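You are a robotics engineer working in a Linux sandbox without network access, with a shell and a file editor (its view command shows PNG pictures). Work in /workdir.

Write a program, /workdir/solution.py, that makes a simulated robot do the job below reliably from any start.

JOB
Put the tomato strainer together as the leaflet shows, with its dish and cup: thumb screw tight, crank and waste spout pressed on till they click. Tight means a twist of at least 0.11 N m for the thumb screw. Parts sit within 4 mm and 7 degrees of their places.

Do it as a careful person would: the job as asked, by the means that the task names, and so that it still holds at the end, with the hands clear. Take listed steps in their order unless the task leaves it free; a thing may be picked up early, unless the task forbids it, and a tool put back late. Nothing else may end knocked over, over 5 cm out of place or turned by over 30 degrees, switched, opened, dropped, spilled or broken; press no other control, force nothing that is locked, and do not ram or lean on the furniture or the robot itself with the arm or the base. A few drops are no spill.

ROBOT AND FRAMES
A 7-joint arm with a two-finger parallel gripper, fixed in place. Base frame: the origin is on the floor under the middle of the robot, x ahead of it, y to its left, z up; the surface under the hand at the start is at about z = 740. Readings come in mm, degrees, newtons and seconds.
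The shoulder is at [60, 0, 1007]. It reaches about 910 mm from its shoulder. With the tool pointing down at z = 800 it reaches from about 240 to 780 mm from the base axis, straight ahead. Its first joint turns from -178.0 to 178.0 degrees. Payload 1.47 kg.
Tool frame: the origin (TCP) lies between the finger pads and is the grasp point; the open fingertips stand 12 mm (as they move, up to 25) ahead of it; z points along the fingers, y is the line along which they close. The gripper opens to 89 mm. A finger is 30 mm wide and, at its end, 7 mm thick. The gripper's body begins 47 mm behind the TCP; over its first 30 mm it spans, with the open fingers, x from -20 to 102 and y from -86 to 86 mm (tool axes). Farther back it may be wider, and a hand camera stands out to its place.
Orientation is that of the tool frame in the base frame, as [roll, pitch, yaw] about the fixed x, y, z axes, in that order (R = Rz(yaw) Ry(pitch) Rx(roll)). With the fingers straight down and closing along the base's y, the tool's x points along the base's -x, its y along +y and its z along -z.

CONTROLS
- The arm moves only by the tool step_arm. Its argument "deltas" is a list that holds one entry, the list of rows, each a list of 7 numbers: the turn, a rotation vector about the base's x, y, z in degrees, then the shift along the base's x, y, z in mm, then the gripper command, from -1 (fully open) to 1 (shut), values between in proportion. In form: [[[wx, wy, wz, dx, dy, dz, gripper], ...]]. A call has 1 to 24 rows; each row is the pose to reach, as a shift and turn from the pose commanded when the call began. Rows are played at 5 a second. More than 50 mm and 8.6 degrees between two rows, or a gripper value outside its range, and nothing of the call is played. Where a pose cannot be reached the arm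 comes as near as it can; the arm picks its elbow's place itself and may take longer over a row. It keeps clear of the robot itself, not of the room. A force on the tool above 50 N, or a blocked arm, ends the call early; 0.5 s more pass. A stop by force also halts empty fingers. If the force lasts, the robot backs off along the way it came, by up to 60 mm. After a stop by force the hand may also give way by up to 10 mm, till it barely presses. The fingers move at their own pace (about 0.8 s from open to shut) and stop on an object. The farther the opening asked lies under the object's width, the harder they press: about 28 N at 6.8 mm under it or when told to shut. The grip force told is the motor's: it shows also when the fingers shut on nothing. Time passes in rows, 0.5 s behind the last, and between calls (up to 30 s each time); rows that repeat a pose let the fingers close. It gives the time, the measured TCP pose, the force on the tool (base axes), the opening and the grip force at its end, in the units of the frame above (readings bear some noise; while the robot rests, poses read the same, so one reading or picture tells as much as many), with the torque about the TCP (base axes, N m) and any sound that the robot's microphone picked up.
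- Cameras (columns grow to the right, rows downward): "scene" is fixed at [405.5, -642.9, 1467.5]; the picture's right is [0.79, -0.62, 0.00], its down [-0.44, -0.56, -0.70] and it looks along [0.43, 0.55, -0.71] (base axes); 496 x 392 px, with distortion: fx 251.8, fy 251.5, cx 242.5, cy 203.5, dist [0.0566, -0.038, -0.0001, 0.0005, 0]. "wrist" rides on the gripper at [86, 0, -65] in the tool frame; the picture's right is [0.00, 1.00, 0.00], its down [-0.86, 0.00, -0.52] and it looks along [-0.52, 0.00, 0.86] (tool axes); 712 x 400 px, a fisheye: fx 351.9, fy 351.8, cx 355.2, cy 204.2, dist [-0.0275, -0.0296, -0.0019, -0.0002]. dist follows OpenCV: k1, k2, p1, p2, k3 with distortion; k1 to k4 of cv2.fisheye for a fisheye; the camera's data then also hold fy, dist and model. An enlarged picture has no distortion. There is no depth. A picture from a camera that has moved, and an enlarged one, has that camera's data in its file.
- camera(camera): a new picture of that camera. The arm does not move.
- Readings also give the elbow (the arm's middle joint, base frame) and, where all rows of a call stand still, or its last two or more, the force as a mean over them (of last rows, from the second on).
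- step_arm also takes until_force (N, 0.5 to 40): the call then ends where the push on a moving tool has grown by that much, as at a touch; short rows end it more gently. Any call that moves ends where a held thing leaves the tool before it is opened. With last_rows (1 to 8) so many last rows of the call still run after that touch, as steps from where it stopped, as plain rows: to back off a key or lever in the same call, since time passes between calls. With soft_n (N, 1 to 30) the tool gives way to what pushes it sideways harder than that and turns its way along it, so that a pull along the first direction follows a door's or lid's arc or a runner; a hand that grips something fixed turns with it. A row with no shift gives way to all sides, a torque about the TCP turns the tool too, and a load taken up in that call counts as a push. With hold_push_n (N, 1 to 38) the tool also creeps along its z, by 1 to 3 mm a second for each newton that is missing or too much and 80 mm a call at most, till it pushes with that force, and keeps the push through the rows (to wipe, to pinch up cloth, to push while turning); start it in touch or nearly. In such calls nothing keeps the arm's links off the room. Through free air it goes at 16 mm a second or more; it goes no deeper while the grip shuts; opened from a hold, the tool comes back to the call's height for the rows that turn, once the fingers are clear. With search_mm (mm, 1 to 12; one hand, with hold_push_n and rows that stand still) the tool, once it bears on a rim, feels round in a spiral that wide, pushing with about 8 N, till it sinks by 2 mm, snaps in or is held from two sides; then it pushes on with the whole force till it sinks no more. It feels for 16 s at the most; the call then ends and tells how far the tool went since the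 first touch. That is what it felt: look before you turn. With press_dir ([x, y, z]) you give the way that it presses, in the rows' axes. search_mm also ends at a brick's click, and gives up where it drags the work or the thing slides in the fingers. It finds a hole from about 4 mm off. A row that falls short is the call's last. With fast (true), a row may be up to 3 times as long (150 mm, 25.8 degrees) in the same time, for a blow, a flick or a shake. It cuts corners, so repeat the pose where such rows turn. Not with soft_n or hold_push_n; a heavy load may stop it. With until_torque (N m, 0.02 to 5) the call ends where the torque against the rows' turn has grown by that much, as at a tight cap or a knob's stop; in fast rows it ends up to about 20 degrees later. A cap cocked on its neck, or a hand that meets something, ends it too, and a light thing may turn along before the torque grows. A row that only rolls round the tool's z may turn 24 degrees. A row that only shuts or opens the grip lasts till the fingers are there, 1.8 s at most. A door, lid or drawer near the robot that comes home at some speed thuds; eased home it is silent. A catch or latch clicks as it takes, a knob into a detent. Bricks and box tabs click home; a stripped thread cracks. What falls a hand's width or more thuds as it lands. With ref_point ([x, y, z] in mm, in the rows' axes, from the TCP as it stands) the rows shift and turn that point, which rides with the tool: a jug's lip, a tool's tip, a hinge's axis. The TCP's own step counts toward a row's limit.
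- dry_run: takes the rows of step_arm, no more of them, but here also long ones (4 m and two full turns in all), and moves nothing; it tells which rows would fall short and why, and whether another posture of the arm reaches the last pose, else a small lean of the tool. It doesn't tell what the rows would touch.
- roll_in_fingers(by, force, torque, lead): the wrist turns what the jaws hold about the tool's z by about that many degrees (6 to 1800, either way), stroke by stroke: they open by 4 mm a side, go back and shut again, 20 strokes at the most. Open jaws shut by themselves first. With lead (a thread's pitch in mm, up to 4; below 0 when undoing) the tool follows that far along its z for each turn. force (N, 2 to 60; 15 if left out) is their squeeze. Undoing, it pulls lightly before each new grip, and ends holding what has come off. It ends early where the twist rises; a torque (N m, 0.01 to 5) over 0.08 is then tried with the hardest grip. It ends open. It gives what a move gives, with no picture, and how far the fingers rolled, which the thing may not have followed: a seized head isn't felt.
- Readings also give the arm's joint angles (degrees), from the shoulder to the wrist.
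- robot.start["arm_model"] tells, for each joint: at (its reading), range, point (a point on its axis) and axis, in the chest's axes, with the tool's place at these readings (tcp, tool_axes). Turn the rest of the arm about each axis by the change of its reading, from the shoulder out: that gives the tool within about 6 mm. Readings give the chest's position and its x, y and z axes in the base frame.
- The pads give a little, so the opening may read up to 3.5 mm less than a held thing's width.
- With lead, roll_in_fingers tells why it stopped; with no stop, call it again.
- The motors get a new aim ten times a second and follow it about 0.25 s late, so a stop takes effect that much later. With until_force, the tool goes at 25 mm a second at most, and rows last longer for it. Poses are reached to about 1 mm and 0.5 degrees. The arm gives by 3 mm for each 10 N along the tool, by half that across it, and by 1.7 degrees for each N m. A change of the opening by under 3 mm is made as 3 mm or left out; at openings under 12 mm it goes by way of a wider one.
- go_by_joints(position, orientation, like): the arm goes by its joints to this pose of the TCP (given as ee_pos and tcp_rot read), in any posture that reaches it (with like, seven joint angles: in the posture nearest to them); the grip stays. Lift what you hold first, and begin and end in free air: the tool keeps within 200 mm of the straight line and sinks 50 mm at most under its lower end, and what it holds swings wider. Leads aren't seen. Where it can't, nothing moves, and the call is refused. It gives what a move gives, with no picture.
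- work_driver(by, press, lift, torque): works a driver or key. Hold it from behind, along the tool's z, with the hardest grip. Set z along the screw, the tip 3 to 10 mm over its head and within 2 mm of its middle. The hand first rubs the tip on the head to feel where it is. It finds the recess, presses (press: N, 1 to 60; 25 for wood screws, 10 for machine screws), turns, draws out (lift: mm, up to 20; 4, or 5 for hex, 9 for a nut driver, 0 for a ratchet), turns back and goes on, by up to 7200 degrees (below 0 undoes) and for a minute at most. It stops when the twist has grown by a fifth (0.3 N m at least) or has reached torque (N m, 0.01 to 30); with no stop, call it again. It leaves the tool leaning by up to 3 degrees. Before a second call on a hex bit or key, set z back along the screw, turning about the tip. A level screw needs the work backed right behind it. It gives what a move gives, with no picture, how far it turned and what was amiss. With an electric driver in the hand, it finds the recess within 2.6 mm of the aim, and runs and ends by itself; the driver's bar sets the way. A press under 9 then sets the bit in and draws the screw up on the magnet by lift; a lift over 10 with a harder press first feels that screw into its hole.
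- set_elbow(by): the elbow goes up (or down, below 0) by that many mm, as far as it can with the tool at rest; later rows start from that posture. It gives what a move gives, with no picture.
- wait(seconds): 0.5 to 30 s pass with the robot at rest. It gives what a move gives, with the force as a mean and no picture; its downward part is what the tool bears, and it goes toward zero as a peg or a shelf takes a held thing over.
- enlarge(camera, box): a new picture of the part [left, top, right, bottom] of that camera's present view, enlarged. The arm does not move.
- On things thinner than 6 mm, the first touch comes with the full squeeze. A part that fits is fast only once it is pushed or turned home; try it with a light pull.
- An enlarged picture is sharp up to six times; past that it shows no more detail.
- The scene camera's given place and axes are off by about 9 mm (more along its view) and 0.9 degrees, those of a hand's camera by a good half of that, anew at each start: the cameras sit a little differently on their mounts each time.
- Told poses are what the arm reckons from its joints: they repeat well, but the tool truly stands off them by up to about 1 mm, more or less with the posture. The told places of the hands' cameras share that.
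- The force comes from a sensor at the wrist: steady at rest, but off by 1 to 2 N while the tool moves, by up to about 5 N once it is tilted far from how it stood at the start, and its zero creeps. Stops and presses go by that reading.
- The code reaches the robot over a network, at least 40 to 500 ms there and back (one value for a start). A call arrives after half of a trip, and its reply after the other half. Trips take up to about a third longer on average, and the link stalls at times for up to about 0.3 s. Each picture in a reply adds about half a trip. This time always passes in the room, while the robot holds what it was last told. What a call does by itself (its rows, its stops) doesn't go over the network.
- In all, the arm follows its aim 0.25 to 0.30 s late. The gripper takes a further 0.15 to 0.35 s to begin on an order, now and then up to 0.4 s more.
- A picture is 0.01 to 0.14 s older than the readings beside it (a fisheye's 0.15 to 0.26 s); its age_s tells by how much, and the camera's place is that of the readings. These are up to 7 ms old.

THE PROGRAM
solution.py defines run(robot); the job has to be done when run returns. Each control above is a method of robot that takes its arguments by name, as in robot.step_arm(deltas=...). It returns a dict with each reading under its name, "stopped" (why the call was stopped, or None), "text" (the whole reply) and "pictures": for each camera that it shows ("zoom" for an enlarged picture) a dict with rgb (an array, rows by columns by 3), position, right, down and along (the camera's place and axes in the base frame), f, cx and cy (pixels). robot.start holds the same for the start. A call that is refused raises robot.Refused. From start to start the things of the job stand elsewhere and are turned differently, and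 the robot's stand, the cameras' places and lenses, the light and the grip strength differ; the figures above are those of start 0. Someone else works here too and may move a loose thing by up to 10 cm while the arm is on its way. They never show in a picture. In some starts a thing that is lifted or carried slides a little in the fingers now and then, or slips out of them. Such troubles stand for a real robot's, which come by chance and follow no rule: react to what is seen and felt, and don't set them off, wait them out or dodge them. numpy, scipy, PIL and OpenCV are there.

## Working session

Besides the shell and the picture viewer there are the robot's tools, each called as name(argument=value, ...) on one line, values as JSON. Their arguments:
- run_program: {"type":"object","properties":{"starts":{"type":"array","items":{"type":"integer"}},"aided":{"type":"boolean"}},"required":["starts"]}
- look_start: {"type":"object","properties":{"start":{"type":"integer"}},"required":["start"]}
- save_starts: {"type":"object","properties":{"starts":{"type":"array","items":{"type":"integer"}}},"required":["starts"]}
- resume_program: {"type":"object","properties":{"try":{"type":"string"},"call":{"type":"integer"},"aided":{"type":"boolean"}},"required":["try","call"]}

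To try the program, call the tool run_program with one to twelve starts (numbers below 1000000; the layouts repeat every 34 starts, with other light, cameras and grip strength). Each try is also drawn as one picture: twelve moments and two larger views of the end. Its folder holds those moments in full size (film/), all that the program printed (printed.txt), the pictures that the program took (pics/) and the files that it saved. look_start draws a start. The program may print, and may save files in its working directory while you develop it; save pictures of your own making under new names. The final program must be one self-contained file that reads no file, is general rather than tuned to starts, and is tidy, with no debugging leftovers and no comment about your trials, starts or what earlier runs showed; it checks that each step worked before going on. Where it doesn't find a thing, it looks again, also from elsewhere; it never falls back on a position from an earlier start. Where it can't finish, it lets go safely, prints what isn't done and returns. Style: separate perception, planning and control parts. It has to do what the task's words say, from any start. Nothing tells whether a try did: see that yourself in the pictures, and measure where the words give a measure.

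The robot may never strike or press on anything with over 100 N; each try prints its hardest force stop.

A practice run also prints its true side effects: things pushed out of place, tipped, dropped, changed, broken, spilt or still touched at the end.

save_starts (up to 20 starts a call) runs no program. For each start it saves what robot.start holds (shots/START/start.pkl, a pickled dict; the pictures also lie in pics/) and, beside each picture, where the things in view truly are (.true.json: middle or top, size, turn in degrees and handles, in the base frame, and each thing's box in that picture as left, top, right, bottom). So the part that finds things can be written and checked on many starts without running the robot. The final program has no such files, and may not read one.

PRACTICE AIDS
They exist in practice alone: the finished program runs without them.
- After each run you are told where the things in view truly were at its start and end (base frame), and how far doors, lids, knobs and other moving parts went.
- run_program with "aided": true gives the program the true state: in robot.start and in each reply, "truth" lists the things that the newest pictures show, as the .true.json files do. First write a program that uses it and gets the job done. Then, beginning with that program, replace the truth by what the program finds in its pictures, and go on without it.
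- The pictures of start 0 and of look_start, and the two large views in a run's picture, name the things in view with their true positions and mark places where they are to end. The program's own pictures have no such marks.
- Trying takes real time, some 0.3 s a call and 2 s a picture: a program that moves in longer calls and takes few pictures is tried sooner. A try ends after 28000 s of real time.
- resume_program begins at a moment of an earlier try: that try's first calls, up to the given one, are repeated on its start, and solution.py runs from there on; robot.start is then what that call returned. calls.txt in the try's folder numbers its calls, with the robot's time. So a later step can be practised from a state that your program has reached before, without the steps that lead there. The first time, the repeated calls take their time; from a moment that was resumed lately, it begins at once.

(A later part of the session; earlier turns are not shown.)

```bash
cd /workdir && for s in 0 1 2 4 6 7; do echo "== $s"; grep -nE "DROP (crank|bushing)|anyhow (crank|bushing)|PRINT|laying (crank|bushing)|push (crank|bushing)" runs/031_start$s/log.txt | sed -n '/DROP bushing/,/crank is in its\|spout\|Not done/p' | sed -E 's/^[0-9]+://; s/ j \[.*//; s/err .*\(true/(/; s/PRINT //; s/ +/ /g' | cut -c1-130 | uniq -f2 -c | head -40; done
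```

```text
== 0
      1 [429 1010s] DROP bushing at [670. 256. 844.] h88 out 45 aside 1
      1 [432 1014s] Trying again: the bushing slipped out of the fingers.
      1 [444 1034s] anyhow bushing q=0.41 z [-0.22, 0.08, 0.97] ( [688.0, 244.0, 753.0] 7.0/52)
      1 [458 1069s] anyhow bushing q=0.43 z [0.0, 0.17, 0.99] ( [688.0, 244.0, 753.0] 7.0/52)
      1 [472 1109s] anyhow bushing q=0.42 z [0.02, -0.06, 1.0] ( [688.0, 244.0, 753.0] 7.0/52)
      1 [487 1149s] anyhow bushing q=0.95 z [-0.48, 0.61, 0.63] ( [688.0, 244.0, 753.0] 7.0/52)
      1 [487 1149s] Trying again: there is no way to grip the bushing.
      1 [502 1180s] anyhow bushing q=0.95 z [-0.49, 0.61, 0.63] ( [688.0, 244.0, 753.0] 7.0/52)
      1 [502 1180s] Trying again: there is no way to grip the bushing.
      1 [517 1212s] anyhow bushing q=0.44 z [-0.04, 0.17, 0.99] ( [688.0, 244.0, 753.0] 7.0/52)
      1 [531 1251s] anyhow bushing q=0.95 z [-0.49, 0.6, 0.63] ( [688.0, 244.0, 753.0] 7.0/52)
      1 [531 1251s] Trying again: there is no way to grip the bushing.
      1 [546 1283s] anyhow bushing q=0.44 z [0.03, -0.04, 1.0] ( [688.0, 244.0, 753.0] 7.0/52)
      1 [560 1321s] anyhow bushing q=0.45 z [-0.01, 0.15, 0.99] ( [688.0, 244.0, 753.0] 7.0/52)
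      1 [574 1362s] anyhow bushing q=0.43 z [0.06, -0.03, 1.0] ( [688.0, 244.0, 753.0] 7.0/52)
      1 [589 1403s] anyhow bushing q=0.44 z [-0.15, 0.05, 0.99] ( [688.0, 244.0, 753.0] 7.0/52)
      1 [606 1448s] anyhow bushing q=0.95 z [-0.49, 0.61, 0.62] ( [688.0, 244.0, 753.0] 7.0/52)
      1 [606 1448s] Trying again: there is no way to grip the bushing.
      1 [622 1478s] anyhow bushing q=0.45 z [-0.03, 0.12, 0.99] ( [688.0, 244.0, 753.0] 7.0/52)
      1 [636 1517s] anyhow bushing q=0.45 z [-0.01, 0.14, 0.99] ( [688.0, 244.0, 753.0] 7.0/52)
      1 [651 1558s] anyhow bushing q=0.44 z [-0.15, 0.06, 0.99] ( [688.0, 244.0, 753.0] 7.0/52)
      1 [665 1598s] anyhow bushing q=0.41 z [-0.13, 0.01, 0.99] ( [688.0, 244.0, 753.0] 7.0/52)
      1 [683 1639s] anyhow bushing q=0.94 z [-0.49, 0.62, 0.61] ( [688.0, 244.0, 753.0] 7.0/52)
      1 [695 1687s] laying bushing [575. 515. 766.] lean 60>-30 face -29
      1 [724 1751s] push bushing True short by -0.1 [670. 229. 864.] lean 0>167 face 90 F [0.2 4.4 1.5] gap 30.0
      1 [732 1759s] The bushing is in its place.
      1 [746 1785s] DROP crank at [704. 287. 891.] h139 out 28 aside 45
      1 [749 1789s] Trying again: the crank slipped out of the fingers.
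      1 [764 1811s] anyhow crank q=0.89 z [0.98, -0.08, -0.18] ( [747.0, 222.0, 760.0] -94.0/101)
      1 [775 1834s] laying crank [ 677. -301. 773.] lean 30>-30 face -30
      1 [808 1904s] push crank False short by -2.3 [630. 245. 852.] lean 15>-4 face 179 F [ 3.5 16.6 -3.3] gap 7.2
      1 [818 1921s] push crank False short by -13.6 [630. 245. 852.] lean 15>-4 face 179 F [ 2.3 3.5 -1.9] gap 6.8
      1 [827 1938s] push crank False short by -13.9 [632. 245. 852.] lean 15>-3 face 179 F [-2.1 4.1 -1. ] gap 6.8
      1 [837 1956s] push crank False short by -12.9 [629. 245. 852.] lean 15>-3 face 179 F [ 1.5 5.8 -1.5] gap 6.8
      1 [847 1974s] push crank False short by -13.4 [630. 245. 851.] lean 15>-4 face 179 F [ 1.9 3.2 -0.1] gap 6.8
      1 [856 1990s] push crank False short by -13.6 [630. 245. 854.] lean 15>-4 face 179 F [ 1.4 3.5 -1.8] gap 6.8
      1 [858 1994s] laying crank [ 634. -363. 769.] lean 1>38 face -30
      1 [862 2010s] Trying again: the crank slipped out of the fingers.
      1 [877 2034s] anyhow crank q=0.78 z [-0.33, -0.95, 0.02] ( [640.0, -331.0, 751.0] 161.0/90)
      1 [902 2092s] push crank False short by -14.0 [631. 244. 853.] lean 15>-2 face 180 F [ 2.8 3.8 -1.4] gap 6.8
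== 1
      1 [380 829s] DROP bushing at [670. 238. 844.] h88 out 26 aside 1
      1 [383 833s] Trying again: the bushing slipped out of the fingers.
      1 [395 852s] anyhow bushing q=0.39 z [-0.15, 0.74, -0.65] ( [727.0, 538.0, 750.0] -90.0/0)
      1 [410 898s] anyhow bushing q=0.94 z [-0.0, -0.0, 1.0] ( [727.0, 538.0, 750.0] -90.0/0)
      1 [433 948s] push bushing False short by 2.7 [667. 236. 856.] lean 34>-67 face 85 F [ 1. 1.5 -0.7] gap 30.8
      1 [438 968s] laying bushing [564. 233. 773.] lean 10>-150 face 30
      1 [463 1014s] push bushing False short by 2.5 [670. 228. 865.] lean 0>136 face 90 F [ 0.7 -0.9 -1.2] gap 30.8
      1 [468 1036s] laying bushing [557. 229. 776.] lean 15>30 face 30
      1 [494 1084s] push bushing False short by 5.2 [670. 228. 865.] lean 0>170 face 90 F [ 0.2 0.4 -1. ] gap 30.8
      1 [499 1106s] laying bushing [558. 230. 777.] lean 15>30 face 30
      1 [524 1152s] push bushing False short by 2.8 [670. 229. 864.] lean 0>37 face 90 F [ 0.1 -1. 0.1] gap 30.8
      1 [529 1176s] laying bushing [559. 230. 776.] lean 14>30 face 30
      1 [554 1222s] push bushing False short by 4.2 [670. 228. 865.] lean 0>145 face 90 F [ 1.2 1. -1.4] gap 30.8
      1 [559 1246s] laying bushing [558. 230. 777.] lean 16>30 face 30
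      1 [584 1292s] push bushing False short by 4.6 [670. 228. 865.] lean 0>99 face 90 F [ 0.3 0.8 -0.5] gap 30.8
      1 [589 1316s] laying bushing [558. 230. 777.] lean 16>30 face 30
      1 [614 1362s] push bushing False short by 4.3 [670. 229. 865.] lean 0>122 face 90 F [ 0.2 0.8 -0.5] gap 30.8
      1 [619 1386s] laying bushing [559. 230. 777.] lean 15>30 face 30
      1 [625 1400s] FAILED bushing
      1 [635 1412s] The bushing is in its place.
      1 [655 1442s] DROP crank at [704. 273. 853.] h94 out 15 aside 1
      1 [658 1447s] Trying again: the crank slipped out of the fingers.
      1 [670 1464s] anyhow crank q=0.23 z [-0.16, 0.49, 0.85] ( [711.0, 181.0, 765.0] 133.0/90)
      1 [682 1511s] anyhow crank q=0.93 z [-0.73, -0.68, 0.01] ( [711.0, 181.0, 765.0] 133.0/90)
      1 [682 1511s] Trying again: there is no way to grip the crank.
      1 [695 1537s] anyhow crank q=0.89 z [-0.73, -0.68, 0.03] ( [711.0, 181.0, 765.0] 133.0/90)
      1 [695 1537s] Trying again: there is no way to grip the crank.
      1 [708 1563s] anyhow crank q=0.94 z [-0.73, -0.68, 0.0] ( [711.0, 181.0, 765.0] 133.0/90)
      1 [708 1563s] Trying again: there is no way to grip the crank.
      1 [721 1588s] anyhow crank q=0.88 z [-0.73, -0.69, 0.04] ( [711.0, 181.0, 765.0] 133.0/90)
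      1 [721 1588s] Trying again: there is no way to grip the crank.
      1 [734 1614s] anyhow crank q=0.93 z [-0.73, -0.69, 0.01] ( [711.0, 181.0, 765.0] 133.0/90)
      1 [734 1614s] Trying again: there is no way to grip the crank.
      1 [747 1640s] anyhow crank q=0.94 z [-0.73, -0.69, 0.0] ( [711.0, 181.0, 765.0] 133.0/90)
      1 [747 1640s] Trying again: there is no way to grip the crank.
      1 [760 1666s] anyhow crank q=0.94 z [-0.73, -0.68, 0.01] ( [711.0, 181.0, 765.0] 133.0/90)
      1 [760 1666s] Trying again: there is no way to grip the crank.
      1 [760 1666s] FAILED crank
      1 [774 1692s] anyhow crank q=0.72 z [0.73, 0.69, 0.02] ( [711.0, 181.0, 765.0] 133.0/90)
      1 [886 1923s] FAILED crank
== 2
      1 [370 898s] DROP bushing at [620. 310. 846.] h90 out 48 aside 0
      1 [375 904s] Trying again: the bushing slipped out of the fingers.
      1 [387 925s] anyhow bushing q=0.34 z [-0.03, -0.99, 0.12] ( [682.0, 325.0, 755.0] -39.0/90)
      1 [402 964s] anyhow bushing q=0.88 z [-0.63, -0.78, -0.0] ( [682.0, 325.0, 755.0] -39.0/90)
      1 [423 1011s] push bushing True short by -0.0 [620. 278. 866.] lean 1>52 face -90 F [ 2.7 4.7 -0.3] gap 32.0
      1 [439 1042s] The bushing is in its place.
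      1 [459 1076s] DROP crank at [653. 313. 854.] h94 out 4 aside 1
      1 [462 1082s] Trying again: the crank slipped out of the fingers.
      1 [474 1100s] anyhow crank q=0.23 z [-0.22, 0.4, 0.89] ( [549.0, 260.0, 775.0] 29.0/34)
      1 [487 1145s] anyhow crank q=0.26 z [-0.63, 0.61, 0.48] ( [549.0, 260.0, 775.0] 29.0/34)
      1 [499 1194s] anyhow crank q=0.25 z [-0.98, -0.2, 0.06] ( [549.0, 260.0, 775.0] 29.0/34)
      1 [508 1232s] anyhow crank q=0.86 z [-0.53, 0.11, 0.84] ( [549.0, 260.0, 775.0] 29.0/34)
      1 [508 1232s] Trying again: there is no way to grip the crank.
      1 [522 1258s] anyhow crank q=0.22 z [-0.68, 0.73, -0.02] ( [549.0, 260.0, 775.0] 29.0/34)
      1 [536 1308s] anyhow crank q=0.26 z [-0.62, 0.64, 0.46] ( [549.0, 260.0, 775.0] 29.0/34)
      1 [550 1359s] anyhow crank q=0.23 z [-0.6, 0.8, 0.04] ( [549.0, 260.0, 775.0] 29.0/34)
      1 [563 1410s] anyhow crank q=0.22 z [0.03, -0.98, 0.19] ( [549.0, 260.0, 775.0] 29.0/34)
      1 [576 1458s] anyhow crank q=0.24 z [-0.93, -0.36, -0.09] ( [549.0, 260.0, 775.0] 29.0/34)
      1 [585 1488s] anyhow crank q=0.83 z [-0.54, 0.12, 0.83] ( [549.0, 260.0, 775.0] 29.0/34)
      1 [585 1488s] Trying again: there is no way to grip the crank.
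      1 [599 1527s] anyhow crank q=0.22 z [-0.68, 0.73, -0.02] ( [549.0, 260.0, 775.0] 29.0/34)
      1 [613 1577s] anyhow crank q=0.23 z [-0.6, 0.79, 0.09] ( [549.0, 260.0, 775.0] 29.0/34)
      1 [627 1628s] anyhow crank q=0.21 z [0.0, -0.97, 0.23] ( [549.0, 260.0, 775.0] 29.0/34)
      1 [640 1678s] anyhow crank q=0.81 z [-0.54, 0.12, 0.84] ( [549.0, 260.0, 775.0] 29.0/34)
      1 [640 1678s] Trying again: there is no way to grip the crank.
      1 [655 1711s] anyhow crank q=0.81 z [-0.54, 0.11, 0.83] ( [549.0, 260.0, 775.0] 29.0/34)
      1 [655 1711s] Trying again: there is no way to grip the crank.
      1 [670 1739s] anyhow crank q=0.22 z [-0.69, 0.73, -0.0] ( [549.0, 260.0, 775.0] 29.0/34)
      1 [684 1789s] anyhow crank q=0.26 z [-0.62, 0.6, 0.51] ( [549.0, 260.0, 775.0] 29.0/34)
      1 [698 1840s] anyhow crank q=0.22 z [-0.6, 0.79, 0.06] ( [549.0, 260.0, 775.0] 29.0/34)
      1 [711 1883s] anyhow crank q=0.22 z [-0.69, 0.71, 0.14] ( [549.0, 260.0, 775.0] 29.0/34)
      1 [724 1933s] anyhow crank q=0.83 z [-0.53, 0.11, 0.84] ( [549.0, 260.0, 775.0] 29.0/34)
      1 [724 1933s] Trying again: there is no way to grip the crank.
      1 [738 1960s] anyhow crank q=0.83 z [-0.54, 0.11, 0.83] ( [549.0, 260.0, 775.0] 29.0/34)
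      1 [738 1960s] Trying again: there is no way to grip the crank.
      1 [753 1993s] anyhow crank q=0.83 z [-0.54, 0.11, 0.83] ( [549.0, 260.0, 775.0] 29.0/34)
      1 [753 1993s] Trying again: there is no way to grip the crank.
      1 [753 1993s] FAILED crank
      1 [768 2021s] anyhow crank q=0.22 z [-0.55, 0.71, -0.44] ( [549.0, 260.0, 775.0] 29.0/34)
      1 [782 2066s] anyhow crank q=0.80 z [-0.54, 0.12, 0.84] ( [549.0, 260.0, 775.0] 29.0/34)
== 4
      1 [365 877s] DROP bushing at [620. 281. 845.] h89 out 21 aside 0
      1 [368 882s] Trying again: the bushing slipped out of the fingers.
      1 [380 902s] anyhow bushing q=0.36 z [-0.02, -1.0, 0.04] ( [652.0, 616.0, 755.0] -76.0/90)
      1 [396 955s] anyhow bushing q=0.80 z [0.97, 0.24, -0.0] ( [652.0, 616.0, 755.0] -76.0/90)
      1 [408 982s] laying bushing [569. 447. 773.] lean 60>30 face 29
      1 [434 1036s] Trying again: the bushing slipped out of the fingers.
      1 [446 1056s] anyhow bushing q=0.63 z [-0.13, 0.99, -0.06] ( [811.0, 450.0, 755.0] -111.0/90)
      1 [446 1056s] Trying again: there is no way to grip the bushing.
      1 [456 1103s] anyhow bushing q=0.62 z [-0.05, -0.98, 0.18] ( [811.0, 450.0, 755.0] -111.0/90)
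      1 [456 1103s] Trying again: there is no way to grip the bushing.
      1 [466 1150s] anyhow bushing q=0.59 z [-0.05, -0.98, 0.18] ( [811.0, 450.0, 755.0] -111.0/90)
      1 [466 1150s] Trying again: there is no way to grip the bushing.
      1 [476 1193s] anyhow bushing q=0.59 z [-0.03, 1.0, -0.05] ( [811.0, 450.0, 755.0] -111.0/90)
      1 [476 1193s] Trying again: there is no way to grip the bushing.
      1 [486 1234s] anyhow bushing q=0.60 z [-0.08, 1.0, -0.05] ( [811.0, 450.0, 755.0] -111.0/90)
      1 [486 1234s] Trying again: there is no way to grip the bushing.
      1 [486 1234s] FAILED bushing
      1 [490 1266s] The bushing is in its place.
      1 [503 1290s] DROP crank at [644. 348. 874.] h116 out 41 aside 24
      1 [506 1294s] Trying again: the crank slipped out of the fingers.
      1 [523 1318s] anyhow crank q=0.88 z [0.89, 0.45, 0.0] ( [740.0, 334.0, 751.0] -63.0/90)
      1 [534 1340s] laying crank [567. 510. 774.] lean 30>30 face 29
      1 [564 1397s] push crank False short by -13.7 [582. 294. 853.] lean 16>-2 face 180 F [ 3.5 3.6 -3.7] gap 6.9
      1 [574 1415s] push crank False short by -12.9 [582. 294. 854.] lean 15>-2 face 180 F [ 0.7 4.1 -1.8] gap 6.9
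      1 [584 1433s] push crank False short by -13.1 [583. 294. 854.] lean 15>-2 face 180 F [ 1.4 3.3 -1.3] gap 6.9
      1 [594 1451s] push crank False short by -12.8 [581. 294. 854.] lean 14>-2 face 180 F [ 0.1 6. -2.4] gap 6.9
      1 [604 1469s] push crank False short by -14.0 [582. 294. 852.] lean 15>-2 face 180 F [ 0.5 2.8 -1. ] gap 6.9
      1 [614 1487s] push crank False short by -13.1 [582. 294. 854.] lean 15>-2 face 179 F [ 1.1 4.3 -2.2] gap 6.9
      1 [616 1491s] laying crank [569. 488. 769.] lean 1>77 face 30
      1 [645 1550s] push crank False short by -12.5 [582. 294. 853.] lean 15>-2 face 180 F [ 0. 4. -1.7] gap 6.9
      1 [655 1568s] push crank False short by -12.8 [581. 294. 853.] lean 16>-2 face 180 F [ 0.4 3.7 -2.1] gap 6.9
      1 [665 1586s] push crank False short by -13.9 [583. 294. 854.] lean 15>-2 face 180 F [ 0.8 3.3 -2.9] gap 6.9
      1 [675 1604s] push crank False short by -12.5 [580. 294. 854.] lean 14>-2 face 180 F [ 0.8 3.5 -1.6] gap 6.9
      1 [685 1622s] push crank False short by -12.5 [582. 294. 852.] lean 15>-2 face 180 F [ 0.7 3.8 -1.9] gap 6.9
      1 [695 1639s] push crank False short by -12.6 [581. 294. 855.] lean 16>-2 face 180 F [ 0.3 4.4 -2. ] gap 6.9
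      1 [697 1643s] laying crank [569. 488. 770.] lean 1>150 face 30
      1 [726 1702s] push crank False short by -13.5 [582. 293. 853.] lean 15>-2 face 180 F [ 0.8 2.7 -3. ] gap 6.9
      1 [736 1720s] push crank False short by -13.6 [582. 293. 854.] lean 15>-2 face 180 F [ 2.4 3.1 -2.1] gap 6.9
      1 [746 1739s] push crank False short by -12.8 [583. 293. 854.] lean 15>-2 face 180 F [ 0.8 5.2 -1.8] gap 6.9
      1 [756 1758s] push crank False short by -12.4 [581. 293. 854.] lean 15>-3 face 179 F [ 0.9 3.7 -1.5] gap 6.9
== 6
      1 [482 1079s] DROP bushing at [621. 209. 845.] h89 out 48 aside 0
      1 [487 1085s] Trying again: the bushing slipped out of the fingers.
      1 [499 1105s] anyhow bushing q=0.78 z [-0.01, 1.0, -0.0] ( [591.0, 209.0, 755.0] -179.0/90)
      1 [519 1146s] push bushing True short by 1.7 [620. 178. 865.] lean 0>-97 face 90 F [ 4.4 8.6 -2.8] gap 31.0
      1 [551 1226s] push bushing True short by -0.7 [615. 194. 853.] lean 68>-77 face 73 F [ 3.4 3.8 -1. ] gap 29.5
      1 [563 1246s] Trying again: there is no way to grip the bushing.
      1 [574 1267s] anyhow bushing q=0.63 z [-0.02, 1.0, -0.02] ( [578.0, 421.0, 757.0] 99.0/99)
      1 [574 1267s] Trying again: there is no way to grip the bushing.
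      1 [584 1308s] anyhow bushing q=0.63 z [-0.02, 1.0, -0.03] ( [578.0, 421.0, 757.0] 99.0/99)
      1 [584 1308s] Trying again: there is no way to grip the bushing.
      1 [594 1350s] anyhow bushing q=0.58 z [-0.02, 1.0, -0.03] ( [578.0, 421.0, 757.0] 99.0/99)
      1 [594 1350s] Trying again: there is no way to grip the bushing.
      1 [604 1397s] anyhow bushing q=0.62 z [-0.01, 1.0, -0.03] ( [578.0, 421.0, 757.0] 99.0/99)
      1 [604 1397s] Trying again: there is no way to grip the bushing.
      1 [604 1397s] FAILED bushing
      1 [608 1423s] The bushing is in its place.
      1 [626 1451s] DROP crank at [653. 234. 854.] h94 out 26 aside 0
      1 [629 1456s] Trying again: the crank slipped out of the fingers.
      1 [641 1474s] anyhow crank q=0.80 z [-0.11, -0.99, -0.0] ( [701.0, 220.0, 751.0] -6.0/90)
      1 [665 1520s] push crank False short by -14.2 [650. 194. 872.] lean 15>-1 face -0 F [0.5 3.8 0.2] gap 6.8
      1 [675 1538s] push crank False short by -14.5 [650. 194. 872.] lean 15>-1 face -0 F [ 0.7 3.7 -0.2] gap 6.8
      1 [685 1557s] push crank False short by -13.3 [651. 194. 872.] lean 15>-1 face -0 F [ 1.3 3.8 -0.1] gap 6.8
      1 [695 1575s] push crank False short by -13.4 [649. 194. 872.] lean 15>-1 face -0 F [2.9 4.8 0. ] gap 6.8
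      1 [705 1593s] push crank False short by -14.1 [650. 194. 870.] lean 15>-1 face -0 F [2.5 5.2 1.7] gap 6.8
      1 [715 1612s] push crank False short by -13.9 [650. 194. 873.] lean 15>-1 face -0 F [ 2.1 3.4 -0.8] gap 6.8
      1 [717 1616s] laying crank [ 594. -413. 769.] lean 0>-66 face -30
      1 [748 1687s] push crank False short by -14.0 [650. 194. 872.] lean 15>-3 face 0 F [ 1.6 4.3 -1.6] gap 6.8
      1 [758 1705s] push crank False short by -14.0 [650. 194. 872.] lean 15>-2 face 0 F [ 1. 4.1 -1.7] gap 6.8
      1 [768 1723s] push crank False short by -12.9 [651. 194. 872.] lean 15>-2 face 0 F [ 3. 5. -0.4] gap 6.8
      1 [778 1741s] push crank False short by -13.7 [648. 194. 872.] lean 15>-2 face 0 F [ 4.9 4. -0.7] gap 6.8
      1 [788 1760s] push crank False short by -13.6 [650. 194. 870.] lean 15>-2 face 0 F [1. 3.7 0.4] gap 6.8
      1 [798 1778s] push crank False short by -13.9 [649. 194. 873.] lean 15>-2 face 0 F [ 1.1 3.8 -1.7] gap 6.8
      1 [800 1782s] laying crank [ 593. -413. 769.] lean 1>-73 face -30
      1 [832 1854s] push crank False short by -14.0 [650. 194. 872.] lean 15>-2 face 0 F [1.1 3.7 0. ] gap 6.8
      1 [842 1873s] push crank False short by -14.0 [650. 194. 872.] lean 15>-2 face 0 F [ 1. 3.9 -1.6] gap 6.8
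      1 [852 1891s] push crank False short by -12.8 [651. 194. 872.] lean 15>-2 face 0 F [ 2.9 4.9 -0.8] gap 6.8
      1 [862 1909s] push crank False short by -13.2 [649. 194. 872.] lean 15>-2 face 0 F [ 4.4 4.8 -1.1] gap 6.8
      1 [872 1928s] push crank False short by -14.1 [650. 194. 870.] lean 15>-2 face 0 F [2.2 3.8 0.2] gap 6.8
      1 [882 1946s] push crank False short by -12.9 [650. 194. 873.] lean 15>-2 face 0 F [ 1.5 4.8 -0.4] gap 6.8
      1 [884 1950s] laying crank [ 594. -413. 769.] lean 1>-87 face -30
== 7
      1 [367 907s] DROP bushing at [670. 208. 845.] h89 out 47 aside 0
      1 [370 912s] Trying again: the bushing slipped out of the fingers.
      1 [382 934s] anyhow bushing q=0.65 z [-0.01, 1.0, 0.05] ( [461.0, 208.0, 755.0] -180.0/90)
      1 [386 962s] Trying again: the bushing is not where it was.
      1 [405 994s] anyhow bushing q=0.85 z [0.0, 1.0, -0.0] ( [461.0, 208.0, 755.0] -180.0/90)
      1 [423 1035s] push bushing False short by 3.1 [670. 178. 865.] lean 0>-114 face 90 F [-0.2 0.4 -0.7] gap 30.7
      1 [428 1059s] laying bushing [558. 230. 776.] lean 12>30 face 30
      1 [453 1110s] push bushing False short by 2.3 [670. 178. 864.] lean 0>-95 face 90 F [-0.9 -0.3 -0.4] gap 30.7
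      1 [458 1135s] laying bushing [556. 229. 777.] lean 17>30 face 30
      1 [483 1187s] push bushing False short by 3.4 [670. 177. 865.] lean 0>-129 face 90 F [ 0.1 0.2 -0.7] gap 30.7
      1 [488 1213s] laying bushing [558. 230. 777.] lean 13>30 face 30
      1 [513 1264s] push bushing False short by 3.7 [670. 178. 865.] lean 0>-101 face 90 F [ 0.6 0.5 -1.2] gap 30.7
      1 [518 1290s] laying bushing [558. 230. 777.] lean 14>30 face 30
      1 [543 1340s] push bushing False short by 4.9 [670. 178. 865.] lean 0>-125 face 90 F [ 0.1 1.1 -1. ] gap 30.7
      1 [548 1365s] laying bushing [558. 230. 777.] lean 15>30 face 30
      1 [573 1417s] push bushing False short by 4.2 [670. 178. 865.] lean 0>-121 face 90 F [ 1.9 7.6 -1.9] gap 30.7
      1 [578 1442s] laying bushing [560. 231. 777.] lean 11>30 face 30
      1 [584 1457s] FAILED bushing
      1 [594 1472s] The bushing is in its place.
      1 [610 1502s] DROP crank at [704. 236. 884.] h124 out 27 aside 30
      1 [615 1508s] Trying again: the crank slipped out of the fingers.
      1 [632 1538s] anyhow crank q=0.85 z [-0.59, 0.81, -0.0] ( [719.0, 206.0, 758.0] -144.0/90)
      1 [632 1538s] Trying again: there is no way to grip the crank.
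      1 [648 1571s] anyhow crank q=0.85 z [-0.59, 0.81, -0.0] ( [719.0, 206.0, 758.0] -144.0/90)
      1 [648 1571s] Trying again: there is no way to grip the crank.
      1 [664 1603s] anyhow crank q=0.85 z [-0.59, 0.81, -0.0] ( [719.0, 206.0, 758.0] -144.0/90)
      1 [664 1603s] Trying again: there is no way to grip the crank.
      1 [680 1637s] anyhow crank q=0.85 z [-0.59, 0.81, -0.0] ( [719.0, 206.0, 758.0] -144.0/90)
      1 [680 1637s] Trying again: there is no way to grip the crank.
      1 [696 1670s] anyhow crank q=0.85 z [-0.59, 0.81, -0.0] ( [719.0, 206.0, 758.0] -144.0/90)
      1 [696 1670s] Trying again: there is no way to grip the crank.
      1 [712 1702s] anyhow crank q=0.85 z [-0.59, 0.81, 0.0] ( [719.0, 206.0, 758.0] -144.0/90)
      1 [712 1702s] Trying again: there is no way to grip the crank.
      1 [728 1735s] anyhow crank q=0.85 z [-0.59, 0.81, -0.0] ( [719.0, 206.0, 758.0] -144.0/90)
      1 [728 1735s] Trying again: there is no way to grip the crank.
      1 [728 1735s] FAILED crank
      1 [744 1768s] anyhow crank q=0.85 z [-0.59, 0.81, -0.0] ( [719.0, 206.0, 758.0] -144.0/90)
      1 [853 1993s] FAILED crank
      1 [859 2003s] The crank is in its place.
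```

```bash
cd /workdir && cat src/20_view.py
```

```text
# =============================================================================
# Perception: pictures, and fitting shapes to their edges
# =============================================================================

class View:
    """A picture of the hand's camera.  mount: the camera in the tool frame; covers: what may hide things."""

    def __init__(self, picture, tool, mount, covers=()):
        self.rgb = np.ascontiguousarray(picture['rgb'])
        self.camera = tool @ mount
        self.focal = np.array([picture['f'], picture.get('fy', picture['f'])])
        self.middle = np.array([picture['cx'], picture['cy']])
        self.fisheye = np.array(picture['dist']) if picture.get('model') == 'fisheye' else None
        self.tool = tool
        self.covers = list(covers)
        self.size = np.array(self.rgb.shape[1::-1])
        lab = cv2.cvtColor(self.rgb.astype(np.float32) / 255, cv2.COLOR_RGB2Lab)
        self.lab = cv2.GaussianBlur(lab * np.float32((1, 1.6, 1.6)), (0, 0), 0.7)

    @property
    def eye(self):
        return self.camera[:3, 3]

    def bend(self, angle):
        return angle * (1 + sum(k * angle ** (2 * i + 2) for i, k in enumerate(self.fisheye)))

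    def project(self, points):
        c = apply(inverse(self.camera), np.atleast_2d(points))
        if self.fisheye is None:
            scale = 1 / np.maximum(c[:, 2], 1e-3)
        else:
            r = np.maximum(np.hypot(c[:, 0], c[:, 1]), 1e-9)
            angle = np.arctan2(r, c[:, 2])
            scale = np.where(angle < 1.3, self.bend(angle), angle) / r
        return self.middle + self.focal * c[:, :2] * scale[:, None]

    def rays(self, pixels):
        xy = (np.atleast_2d(pixels) - self.middle) / self.focal
        if self.fisheye is not None:
            angles = np.linspace(0, 1.3, 200)
            r = np.maximum(np.linalg.norm(xy, axis=1), 1e-9)
            xy = xy * (np.tan(np.interp(r, self.bend(angles), angles)) / r)[:, None]
        return unit(np.column_stack([xy, np.ones(len(xy))])) @ self.camera[:3, :3].T

    def at_height(self, pixels, z):
        """Where the rays of the pixels meet the level z."""
        rays = self.rays(pixels)
        return self.eye + rays * ((z - self.eye[2]) / np.minimum(rays[:, 2], -1e-3))[:, None]

    def holds(self, pixels, margin=0):
        return np.all((pixels >= margin) & (pixels <= self.size - 1 - margin), axis=1)

    def scale_at(self, point):
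        """Pixels to the mm."""
        return self.focal[0] / norm(point - self.eye)


class Matches:
    """The picture's edges that lie nearest to a shape's, within reach (mm)."""
    FAINT, CLEAR = 0.7, 3.0

    def __init__(self, view, shape, T, reach):
        self.view = view
        scale = view.scale_at(apply(T, shape.centre))
        points, tangents = shape.edges(T, view.eye, max(7 / scale, shape.radius / 50))
        pixels = view.project(points)
        along = view.project(points + 0.1 * tangents) - pixels
        keep = view.holds(pixels, 4) & (np.linalg.norm(along, axis=1) > 0.025 * scale)
        self.in_picture = int(keep.sum())
        for cover, place in view.covers:
            if cover is not shape:
                keep[keep] = ~cover.hides(place, points[keep], view.eye)
        self.points = apply(inverse(T), points[keep])
        self.count = int(keep.sum())
        along = unit(along[keep])
        self.normals = along[:, ::-1] * (-1, 1)
        self.span = max(reach * scale, 2.0)
        self.targets, self.weights = pixels[keep], np.zeros(self.count)
        if self.count:
            self.search(along)

    def search(self, along):
        step = max(self.span / 20, 0.5)
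        offsets = np.arange(-int(self.span / step) - 4, int(self.span / step) + 5) * step
        line = self.targets[:, None] + offsets[:, None] * self.normals[:, None]
        profile = np.mean([cv2.remap(self.view.lab, np.float32(line + k * along[:, None]), None, cv2.INTER_LINEAR,
                                     borderMode=cv2.BORDER_REPLICATE) for k in (-3, -1, 1, 3)], axis=0)
        slope = gaussian_filter1d(profile, 1.3, axis=1, order=1, mode='nearest')
        strength = np.linalg.norm(slope, axis=2) / min(step, 1.0)
        before, here, after = strength[:, :-2], strength[:, 1:-1], strength[:, 2:]
        peaks = (here >= before) & (here > after) & (here > self.FAINT) & (np.abs(offsets[1:-1]) <= self.span)
        score = peaks * np.sqrt(here) * np.exp(-(offsets[1:-1] / self.span) ** 2)
        pick = np.arange(self.count), score.argmax(1)
        a, b, c = before[pick], here[pick], after[pick]
        found = offsets[1:-1][pick[1]] + step * np.clip(0.5 * (c - a) / np.maximum(2 * b - a - c, 1e-6), -1, 1)
        self.targets = self.targets + found[:, None] * self.normals
        self.weights = peaks[pick] * np.minimum(b / self.CLEAR, 1.0)

    def errors(self, T):
        return ((self.view.project(apply(T, self.points)) - self.targets) * self.normals).sum(1)

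    def linearised(self, T):
        """Points, errors (pixels), the errors' gradients by the points, and robust weights."""
        points, errors = apply(T, self.points), self.errors(T)
        gradients = np.column_stack([(self.errors(shifted(T, 0.05 * axis)) - errors) / 0.05 for axis in (X, Y, Z)])
        return points, errors, gradients, self.weights / (1 + (errors / max(self.span / 5, 0.7)) ** 2) ** 1.5


def motion_columns(points, gradients, frame):
    """How errors change as the points shift along (mm) and turn about (degrees) a frame's axes."""
    turning = np.cross(points - frame[:3, 3], gradients) * np.pi / 180
    return np.hstack([gradients @ frame[:3, :3], turning @ frame[:3, :3]])


def motion(six):
    return pose(six[:3], rot(six[3:]))


EDGE_NOISE = 2.5  # pixels; generous, since the errors of neighbouring points go together


def fit_pose(shape, guess, views, spread, frame=None, reaches=(4, 2, 1, 0.5)):
    """Refines a pose.  spread: how far the guess may be off along and about the frame's axes."""
    if frame is None:
        frame = pose(apply(guess, shape.centre))
    six, T = np.zeros(6), guess
    prior = np.diag(1 / np.square(spread))
    for reach in reaches:
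        matches = [Matches(view, shape, T, reach) for view in views]
        for _ in range(4):
            H, g = prior.copy(), prior @ six
            for match in matches:
                points, errors, gradients, weights = match.linearised(T)
                J = motion_columns(points, gradients, frame @ pose(six[:3]))
                H += J.T @ (J * weights[:, None]) / EDGE_NOISE ** 2
                g += J.T @ (weights * errors) / EDGE_NOISE ** 2
            six = six - np.linalg.solve(H, g)
            T = frame @ motion(six) @ inverse(frame) @ guess
    return T


def agreement(shape, T, views):
    """Share of the shape's visible edges that the pictures show at their place; each may be shifted a little.

    An edge counts the more, the fewer others tell the same about the pose.  What is all but hidden counts little.
    """
    hits, columns, in_picture = [], [], 0
    for view in views:
        here = fit_pose(shape, T, [view], (0.3, 0.3, 0.3, 0.01, 0.01, 0.01), reaches=(1.2, 0.6)) if len(views) > 1 else T
        match = Matches(view, shape, here, 2 * shape.exact_to)
        points, errors, gradients, _ = match.linearised(here)
        hits.append(match.weights * (np.abs(errors) < max(match.span / 2, 1.2)))
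        columns.append(motion_columns(points, gradients, pose(apply(here, shape.centre))))
        in_picture += match.in_picture
    hits, J = np.concatenate(hits), np.vstack(columns)
    weights = (J @ np.linalg.inv(J.T @ J + np.eye(6)) * J).sum(1) + 6 / max(len(hits), 1)
    return hits @ weights / max(weights.sum(), 1) * min(len(hits) / max(0.2 * in_picture, 30), 1)


def fit_stand_and_mount(seen, mount, views):
    """Fits the stand's pose and the camera's seat on the hand to views, given where each view shows the stand."""
    spread = [50, 50, 0.6, 0.06, 0.06, 20] + [6, 6, 6, 1, 1, 1] + [0.35, 0.35, 0.35, 0.04, 0.04, 0.04] * len(views)
    prior, state = np.diag(1 / np.square(spread)), np.zeros(len(spread))
    T = stand = pose((*seen[0][:2, 3], TABLE), rot(Z * heading(seen[0][:3, 0])))
    for first in (True, False, False):
        matches = [Matches(view, STAND, place if first else T, 0.8) for view, place in zip(views, seen)]
        for _ in range(3):
            H, g = prior.copy(), prior @ state
            for i, match in enumerate(matches):
                points, errors, gradients, weights = match.linearised(T)
                weights = match.weights if first else weights
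                J = np.zeros((len(points), len(state)))
                J[:, :6] = motion_columns(points, gradients, T)
                J[:, 6:12] = J[:, 12 + 6 * i:18 + 6 * i] = -motion_columns(points, gradients, match.view.camera)
                H += J.T @ (J * weights[:, None]) / EDGE_NOISE ** 2
                g += J.T @ (weights * errors) / EDGE_NOISE ** 2
            state = state - np.linalg.solve(H, g)
            T, seat = stand @ motion(state[:6]), mount @ motion(state[6:12])
            for i, view in enumerate(views):
                view.camera = view.tool @ seat @ motion(state[12 + 6 * i:18 + 6 * i])
    return T, seat
```

```bash
cd /workdir && cat src/25_find.py; cat tmp/dev.py | head -60; cat tmp/g2.py
```

```text
# =============================================================================
# Perception: finding things by their colours and outlines
# =============================================================================

COLOURS = ('table', 'wood', 'orange', 'yellow', 'blue', 'black', 'pale', 'hidden')
WOOD, HIDDEN = COLOURS.index('wood'), COLOURS.index('hidden')

# What a pixel of a colour (column) counts where a thing's colour (row) should be seen.
CREDIT = np.array([[0, 0, 0, 0, 0, 0, 0, 0],
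                   [-1, 1, 0, 0, 0, 0, 0, 0],
                   [-1, -0.3, 1, -0.3, -0.5, -0.3, -0.5, 0],
                   [-1, -0.3, 0.5, 1, -0.5, -0.3, -0.5, 0],
                   [-1, -0.7, -0.5, -0.5, 1, 0.3, -0.3, 0],
                   [-1, -0.7, -0.5, -0.5, 0, 1, 0, 0],
                   [-1, -0.7, -0.5, -0.5, -0.5, 0.5, 1, 0]])


def table_tone(views):
    """The logarithm of the table's green, by which colours are told in any light."""
    pixels = np.log(np.vstack([cv2.blur(view.rgb, (3, 3))[::4, ::4].reshape(-1, 3) for view in views]) + 4.0)
    green = (pixels[:, 0] - pixels[:, 1] < -0.1) & (pixels[:, 2] - pixels[:, 1] < -0.03)
    return np.median(pixels[green] if green.any() else pixels, axis=0)


def colour_map(view, tone, hand):
    """Each pixel's colour.  The hand and the room round the table count as hidden."""
    light = np.log(cv2.GaussianBlur(view.rgb.astype(np.float32), (0, 0), 0.8) + 4) - tone
    red, blue, bright = light[..., 0] - light[..., 1], light[..., 2] - light[..., 1], light[..., 1]
    rules = {'yellow': (blue < -0.5) & (red < 0.75), 'orange': red > 0.7, 'blue': blue - red > 0.25,
             'wood': (red > 0.25) & (red - blue > 0.33), 'table': (red + blue < 0.2) & (np.abs(bright + 0.1) < 0.6),
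             'black': bright < -0.35}
    colours = np.select(list(rules.values()), [COLOURS.index(c) for c in rules], COLOURS.index('pale')).astype(np.uint8)
    hidden = (colours == COLOURS.index('black')) & (grown(drawing(hand, view.tool, view), 18) > 0)
    table = cv2.findNonZero(cv2.erode(np.uint8(colours == 0), np.ones((7, 7))))
    if table is not None and view.fisheye is not None:
        room = cv2.fillConvexPoly(np.ones_like(colours), cv2.convexHull(table), 0)
        hidden |= (room > 0) & ((colours != COLOURS.index('orange')) | (bright < -1))
    colours[hidden] = HIDDEN
    return colours


def table_outline(views):
    """The corners of as much of the table top as the views show."""
    points = []
    for view in views:
        _, labels, stats, _ = cv2.connectedComponentsWithStats(cv2.erode(np.uint8(view.colours == 0), np.ones((9, 9))))
        if len(stats) > 1:
            points.append(view.at_height(np.argwhere(labels == 1 + stats[1:, 4].argmax())[::20, ::-1], TABLE))
    points = np.vstack(points)[:, :2]
    return cv2.convexHull(np.float32(points[np.linalg.norm(points, axis=1) < 1300]))


def grown(mask, pixels):
    return cv2.dilate(mask, np.ones((2 * pixels + 1, 2 * pixels + 1), np.uint8))


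def paint(shape, T, pixels, size):
    """A picture of a shape's colours (0: none), given where its points fall."""
    canvas = np.zeros(size[::-1], np.uint8)
    corners = np.split(np.int32(np.clip(pixels, -2000, 3000) * 8), np.cumsum([len(lump) for _, lump in shape.lumps]))
    for i in np.argsort(shape.lump_centres @ T[2, :3]):
        cv2.fillConvexPoly(canvas, cv2.convexHull(corners[i]), COLOURS.index(shape.lumps[i][0]), shift=3)
    return canvas


def drawing(shape, T, view):
    return paint(shape, T, view.project(apply(T, shape.points)), view.size)


class Search:
    """Looks for one thing in some views; what the other known things account for is left out."""

    def __init__(self, name, views, known):
        self.shape, self.views, self.colour = SHAPES[name], views, COLOURS.index(MARKS[name][0])
        self.mark = np.array(MARKS[name][1], float)
        self.maps = []
        for view in views:
            colours = view.colours.copy()
            for other, T in known.items():
                if other != name:
                    drawn = grown(drawing(SHAPES[other], T, view), 7 if other == 'leaflet' else 2)
                    taken = drawn > 0 if other == 'leaflet' else CREDIT[drawn, colours] > 0
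                    colours[taken & ((colours != WOOD) | (self.colour == WOOD) | (other == 'leaflet'))] = HIDDEN
            self.maps.append(colours)

    def score(self, T):
        """Near 1 where the outline at T fills a patch of the right colours in all views."""
        credit = area = 0.0
        for view, colours in zip(self.views, self.maps):
            pixels = view.project(apply(T, self.shape.points))
            band = int(np.clip(0.15 * self.shape.radius * view.scale_at(T[:3, 3]), 3, 12))
            low = np.maximum(pixels.min(0) - band, 0).astype(int)
            high = np.minimum(pixels.max(0) + band + 2, view.size).astype(int)
            if np.any(high - low < 2):
                continue
            drawn, seen = paint(self.shape, T, pixels - low, high - low), colours[low[1]:high[1], low[0]:high[0]]
            around = (grown(np.uint8(drawn == self.colour), band) > 0) & (drawn == 0)
            credit += CREDIT[drawn, seen].sum() - np.sum(around & (seen == self.colour))
            area += np.sum((drawn > 0) * np.where(seen == HIDDEN, 0.15, 1.0))
        return credit / (area + 40)

    def seeds(self, height):
        """Where the middles of patches of the thing's colour would lie at that height."""
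        found = []
        for view, colours in zip(self.views, self.maps):
            patch = cv2.morphologyEx(np.uint8(colours == self.colour), cv2.MORPH_CLOSE, np.ones((3, 3)))
            for erosion in (3, 9, 21):
                _, _, stats, middles = cv2.connectedComponentsWithStats(cv2.erode(patch, np.ones((erosion,) * 2)))
                for stat, middle in zip(stats[1:], middles[1:]):
                    point = view.at_height(middle, height)[0]
                    span = (max(stat[2:4]) + erosion) / view.scale_at(point)
                    if (0.3 < span / self.shape.radius < 4 and norm(point[:2]) < 1150
                            and all(norm(point - other) > 0.25 * self.shape.radius for other in found)):
                        found.append(point)
        return found

    def climb(self, T, free=False):
        """Slides and turns the thing as long as its score grows; if free, also lifts and tilts it."""
        score, step = self.score(T), 0.15 * self.shape.radius
        while step > 0.7:
            turn = np.degrees(step / self.shape.radius)
            tries = [shifted(T, sign * step * axis) for axis in ((X, Y, Z) if free else (X, Y)) for sign in (1, -1)]
            tries += [turned(T, sign * turn * axis, apply(T, self.mark))
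                      for axis in ((X, Y, Z) if free else (Z,)) for sign in (1, -1)]
            scores = [self.score(t) for t in tries]
            if max(scores) > score + 1e-3:
                T, score = tries[int(np.argmax(scores))], max(scores)
            else:
                step /= 2
        return score, T

    def candidates(self, ways, possible=lambda point: True):
        """Scores and poses, the best first.  ways: poses whose place on the table and turn about z are open."""
        tries = []
        for way in ways:
            yaws = (0,) if self.shape.round and abs(way[2, 2]) > 0.99 else range(0, 360, 30)
            for seed in filter(possible, self.seeds(apply(way, self.mark)[2])):
                poses = (turned(way, Z * yaw, (0, 0, 0)) for yaw in yaws)
                poses = (shifted(T, seed - apply(T, self.mark)) for T in poses)
                tries += best_first((self.score(T), T) for T in poses)[:2]
        return best_first(self.climb(T) for _, T in best_first(tries)[:4 + len(ways)])

    def guesses_round(self, rough, ways):
        """The likeliest pose near a rough one for each way to lie, and some that are lifted or tilted."""
        centre = apply(rough, self.shape.centre)
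        found = [self.candidates([way], lambda point: norm((point - centre)[:2]) < self.shape.radius + 25) for way in ways]
        guesses = [rough] + [some[0][1] for some in found if some]
        return guesses + [T for _, T in best_first(self.climb(T, free=True) for T in guesses)[:2]]


def best_first(scored):
    return sorted(scored, key=itemgetter(0), reverse=True)


# =============================================================================
# Perception: where a part is exactly
# =============================================================================

class Squeezed(Shape):
    """A soft thing, narrowed along a direction of the base frame."""

    def __init__(self, shape, direction, share):
        super().__init__(*shape.solids)
        self.direction, self.share = direction, share

    def edges(self, T, eye, spacing):
        points, tangents = super().edges(T, eye, spacing)
        return points - (1 - self.share) * np.outer((points - T[:3, 3]) @ self.direction, self.direction), tangents


def sight(shape, guesses, views, spread, axes, enough):
    """Fits from each guess, narrowly and then widely, till one agrees well enough.  Returns the best agreement and pose."""
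    best = 0.0, guesses[0]
    for guess, reaches in product(guesses, ((1.5, 1, 0.7, 0.5), (7, 3.5, 1.7, 0.8, 0.5))):
        T = fit_pose(shape, guess, views, spread, pose(apply(guess, shape.centre), axes), reaches)
        best = max(best, (agreement(shape, T, views), T), key=itemgetter(0))
        if best[0] > enough:
            break
    return best


def lookalikes(name, T):
    """Poses whose outlines can't be told from T's from afar."""
    if name == 'auger':
        return [T @ pose(axes=rot(Z * spin)) for spin in range(0, 360, 60)]
    if name in ('spout', 'bushing'):
        return [T, turned(T, T[:3, 0] * 180, apply(T, SHAPES[name].centre))]
    return [T]


def level_axes(T):
    return axes_from(Z, T[:3, 2] if abs(T[2, 2]) < 0.9 else X)


def sight_lying(name, guess, views):
    """A part that rests on something, at the guess's height and tilt."""
    spread = (10, 10, 1.8, 0.9, 0.9, 10) if name == 'hopper' else (10, 10, 0.6, 30 if name == 'auger' else 0.5, 0.5, 10)
    return sight(SHAPES[name], lookalikes(name, guess), views, spread, level_axes(guess), enough=1)


def polished(fit, attempt, enough):
    """Tries for a better fit near the last one as long as that helps."""
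    for _ in range(5):
        before = fit[0]
        if before < enough:
            fit = best_first([fit, attempt(fit[1])])[0]
        if fit[0] < before + 0.015:
            break
    return fit


def sight_anyhow(name, guesses, views):
    """A part that may lie in any way."""
    shape, spread = SHAPES[name], (10, 10, 8, 30 if name == 'auger' else 10, 10, 10)

    def attempt(T):
        axes, centre = level_axes(T), apply(T, shape.centre)
        nudged = [T] + [shifted(T, side * step) for step in (*axes.T * 6, T[:3, 2] * 14) for side in (1, -1)]
        nudged += [turned(T, side * 9 * axis, centre) for axis in axes.T[1:] for side in (1, -1)]
        return sight(shape, nudged, views, spread, axes, enough=0.8)

    best = 0.0, guesses[0]
    for fit in best_first(sight_lying(name, T, views) for T in guesses)[:3]:
        if best[0] < 0.65:
            best = best_first([best, polished(fit, attempt, 0.8)])[0]
    return best


def sight_held(name, held, view):
    """A part in the fingers, where it may have slid.  Returns the agreement and its pose in the tool frame."""
    tool, shapes = view.tool, [SHAPES[name]]
    if name == 'bushing':
        shapes = [Squeezed(SHAPES[name], tool[:3, 1], share) for share in (0.92, 0.94, 0.96, 0.98)]
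    spread = (4, 0.5, 4, 8 if name == 'auger' else 2, 7, 2)

    def best_of(T, pitches, shifts):
        guesses = [tool @ turned(pose((x, 0, z)), Y * pitch, (0, 0, 14)) @ inverse(tool) @ T
                   for pitch, x, z in product(pitches, shifts, shifts)]
        fits = [sight(shape, guesses, [view], spread, tool[:3, :3], enough=1) for shape in shapes]
        return max(fits, key=lambda fit: fit[0] - 0.03 * min(norm((fit[1] - T)[:3, 3]), 5))

    fit = best_of(tool @ held, (0,), (0,))
    if fit[0] < 0.65 or not is_near(fit[1], tool @ held, 2, 2.5):
        fit = best_first([(fit[0] + 0.01, fit[1]), best_of(tool @ held, (0, 7, -7, 14, -14), (0, 5, -5))])[0]
        if fit[0] < 0.65:
            fit = best_first([fit, best_of(tool @ held, (23, -23, 35, -35, 50, -50), (0, 6, -6))])[0]
        fit = polished(fit, lambda T: best_of(T, (0, 3.5, -3.5), (0, 2.5, -2.5)), enough=1)
    return fit[0], inverse(tool) @ fit[1]


def sight_seated(name, guess, views):
    """A part in its seat, which leaves it little play but along and about its own z."""
    sideways = 3 if name in ('dish', 'cup', 'plunger') else 1.2
    guesses = [guess @ pose((0, 0, along)) for along in (0, 4, -4, 9, -9)]
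    if name == 'crank':
        guesses = [guess @ pose(axes=rot(Z * spin)) for spin in (0, 8, -8, 18, -18, 35, -35, 60, -60, 90, -90)]
    spread = (12, 12, 3, 2, 2, 12) if name == 'crank' else (sideways, sideways, 4, 2, 2, 12)
    return sight(SHAPES[name], guesses, views, spread, guess[:3, :3], enough=0.85)


import glob,pickle,sys,time,os,json
sys.path.insert(0,'/workdir/tmp')
from mont import mont
for f in sorted(glob.glob('/workdir/src/*.py')): exec(compile(open(f).read(),f,'exec'))
np.set_printoptions(precision=2,suppress=True,linewidth=200)
def loadv(f,mount=np.eye(4)): return View(pickle.load(open('/workdir/runs/'+f+'.pkl','rb'))[0],mount)
def overlay(v,items,crop=True,size=640):
    im=v.rgb[:,:,::-1].copy(); allp=[]
    for sh,T in items:
        p,_=sh.edges(T,v.eye,4/v.scale_at(apply(T,sh.centre))); 
        for c,pl in v.covers:
            if c is not sh: p=p[~c.hides(pl,p,v.eye)]
        u=v.project(p); allp.append(u[v.holds(u)])
    u=np.vstack(allp)
    if not len(u): return im
    lo=np.maximum(u.min(0)-25,0).astype(int); hi=np.minimum(u.max(0)+25,v.size).astype(int)
    if not crop: lo=np.zeros(2,int); hi=v.size
    s=size/max(hi-lo); im=cv2.resize(im[lo[1]:hi[1],lo[0]:hi[0]],None,fx=s,fy=s,interpolation=cv2.INTER_CUBIC)
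    for q in (u-lo+0.5)*s-0.5: cv2.circle(im,(int(q[0]*16),int(q[1]*16)),10,(255,0,255),-1,cv2.LINE_AA,4)
    return im
def six(T): return np.r_[T[:3,3],rotvec(T[:3,:3])]

def unslim(d):
    v=View.__new__(View); v.__dict__.update(d); v.rgb=cv2.imdecode(d['png'],1)
    lab=cv2.cvtColor(v.rgb.astype(np.float32)/255,cv2.COLOR_RGB2Lab); v.lab=cv2.GaussianBlur(lab*np.float32((1,1.6,1.6)),(0,0),0.7)
    v.covers=[(hand_shape(d['gap']),v.tool)]+[(SHAPES[n],T) for n,T in d['covers']]; return v
def dump(f):
    g,vs,r=pickle.load(open(f,'rb')); return g,[unslim(v) for v in vs],r
from sim import *
from collections import Counter
def why(room,name):
    place=room.places[name]; pl=Planner(room); home=room.places['stand']@SEATS[name].home; out=[]
    for i,g in enumerate(GRIPS[name]):
        for T in spun(place,g.approach,{'dish':2,'crank':1}.get(name,24)):
            tool=T@g.tool
            if not comes_from_above(tool) or over_table(tool,g.opening)<0: continue
            r=None
            for lift in (0,HOVER,15,35):
                t=shifted(tool,Z*lift); q=best_posture(t)
                if q is None or q[3]<38: r='reach'; break
                for n in room.places:
                    c=room.clearance(t,g.opening,q,['table']+[o for o in room.places if o!=n],False)
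                    if c<1: r=f'{n}{c:.0f}@{lift}'
                if r: break
            if not r: r='ok' if pl.onward(name,g,home)<np.inf else ('lay' if ways_to_lay(name,g.tool,g.opening) else 'NOLAY')
            l,f=lean_and_facing(tool); out.append(f'#{i} l{norm(l):.0f}>{heading(tool[:3,2]):.0f} f{f:.0f}:{r}')
    print(name,room.centre(name).round(),place[:3,2].round(2),{n:room.centre(n).round()[:2].tolist() for n in room.places if n!=name and norm(room.centre(n)-room.centre(name))<200}); print('   ','; '.join(out)[:int(os.environ.get("N",1500))] or 'no candidate')
if __name__=='__main__':
  for f in sys.argv[1:]:
    room=Room(); room.places,room.table,_,_=pickle.load(open(f,'rb')); why(room,f.split('_')[-1][:-4])
```

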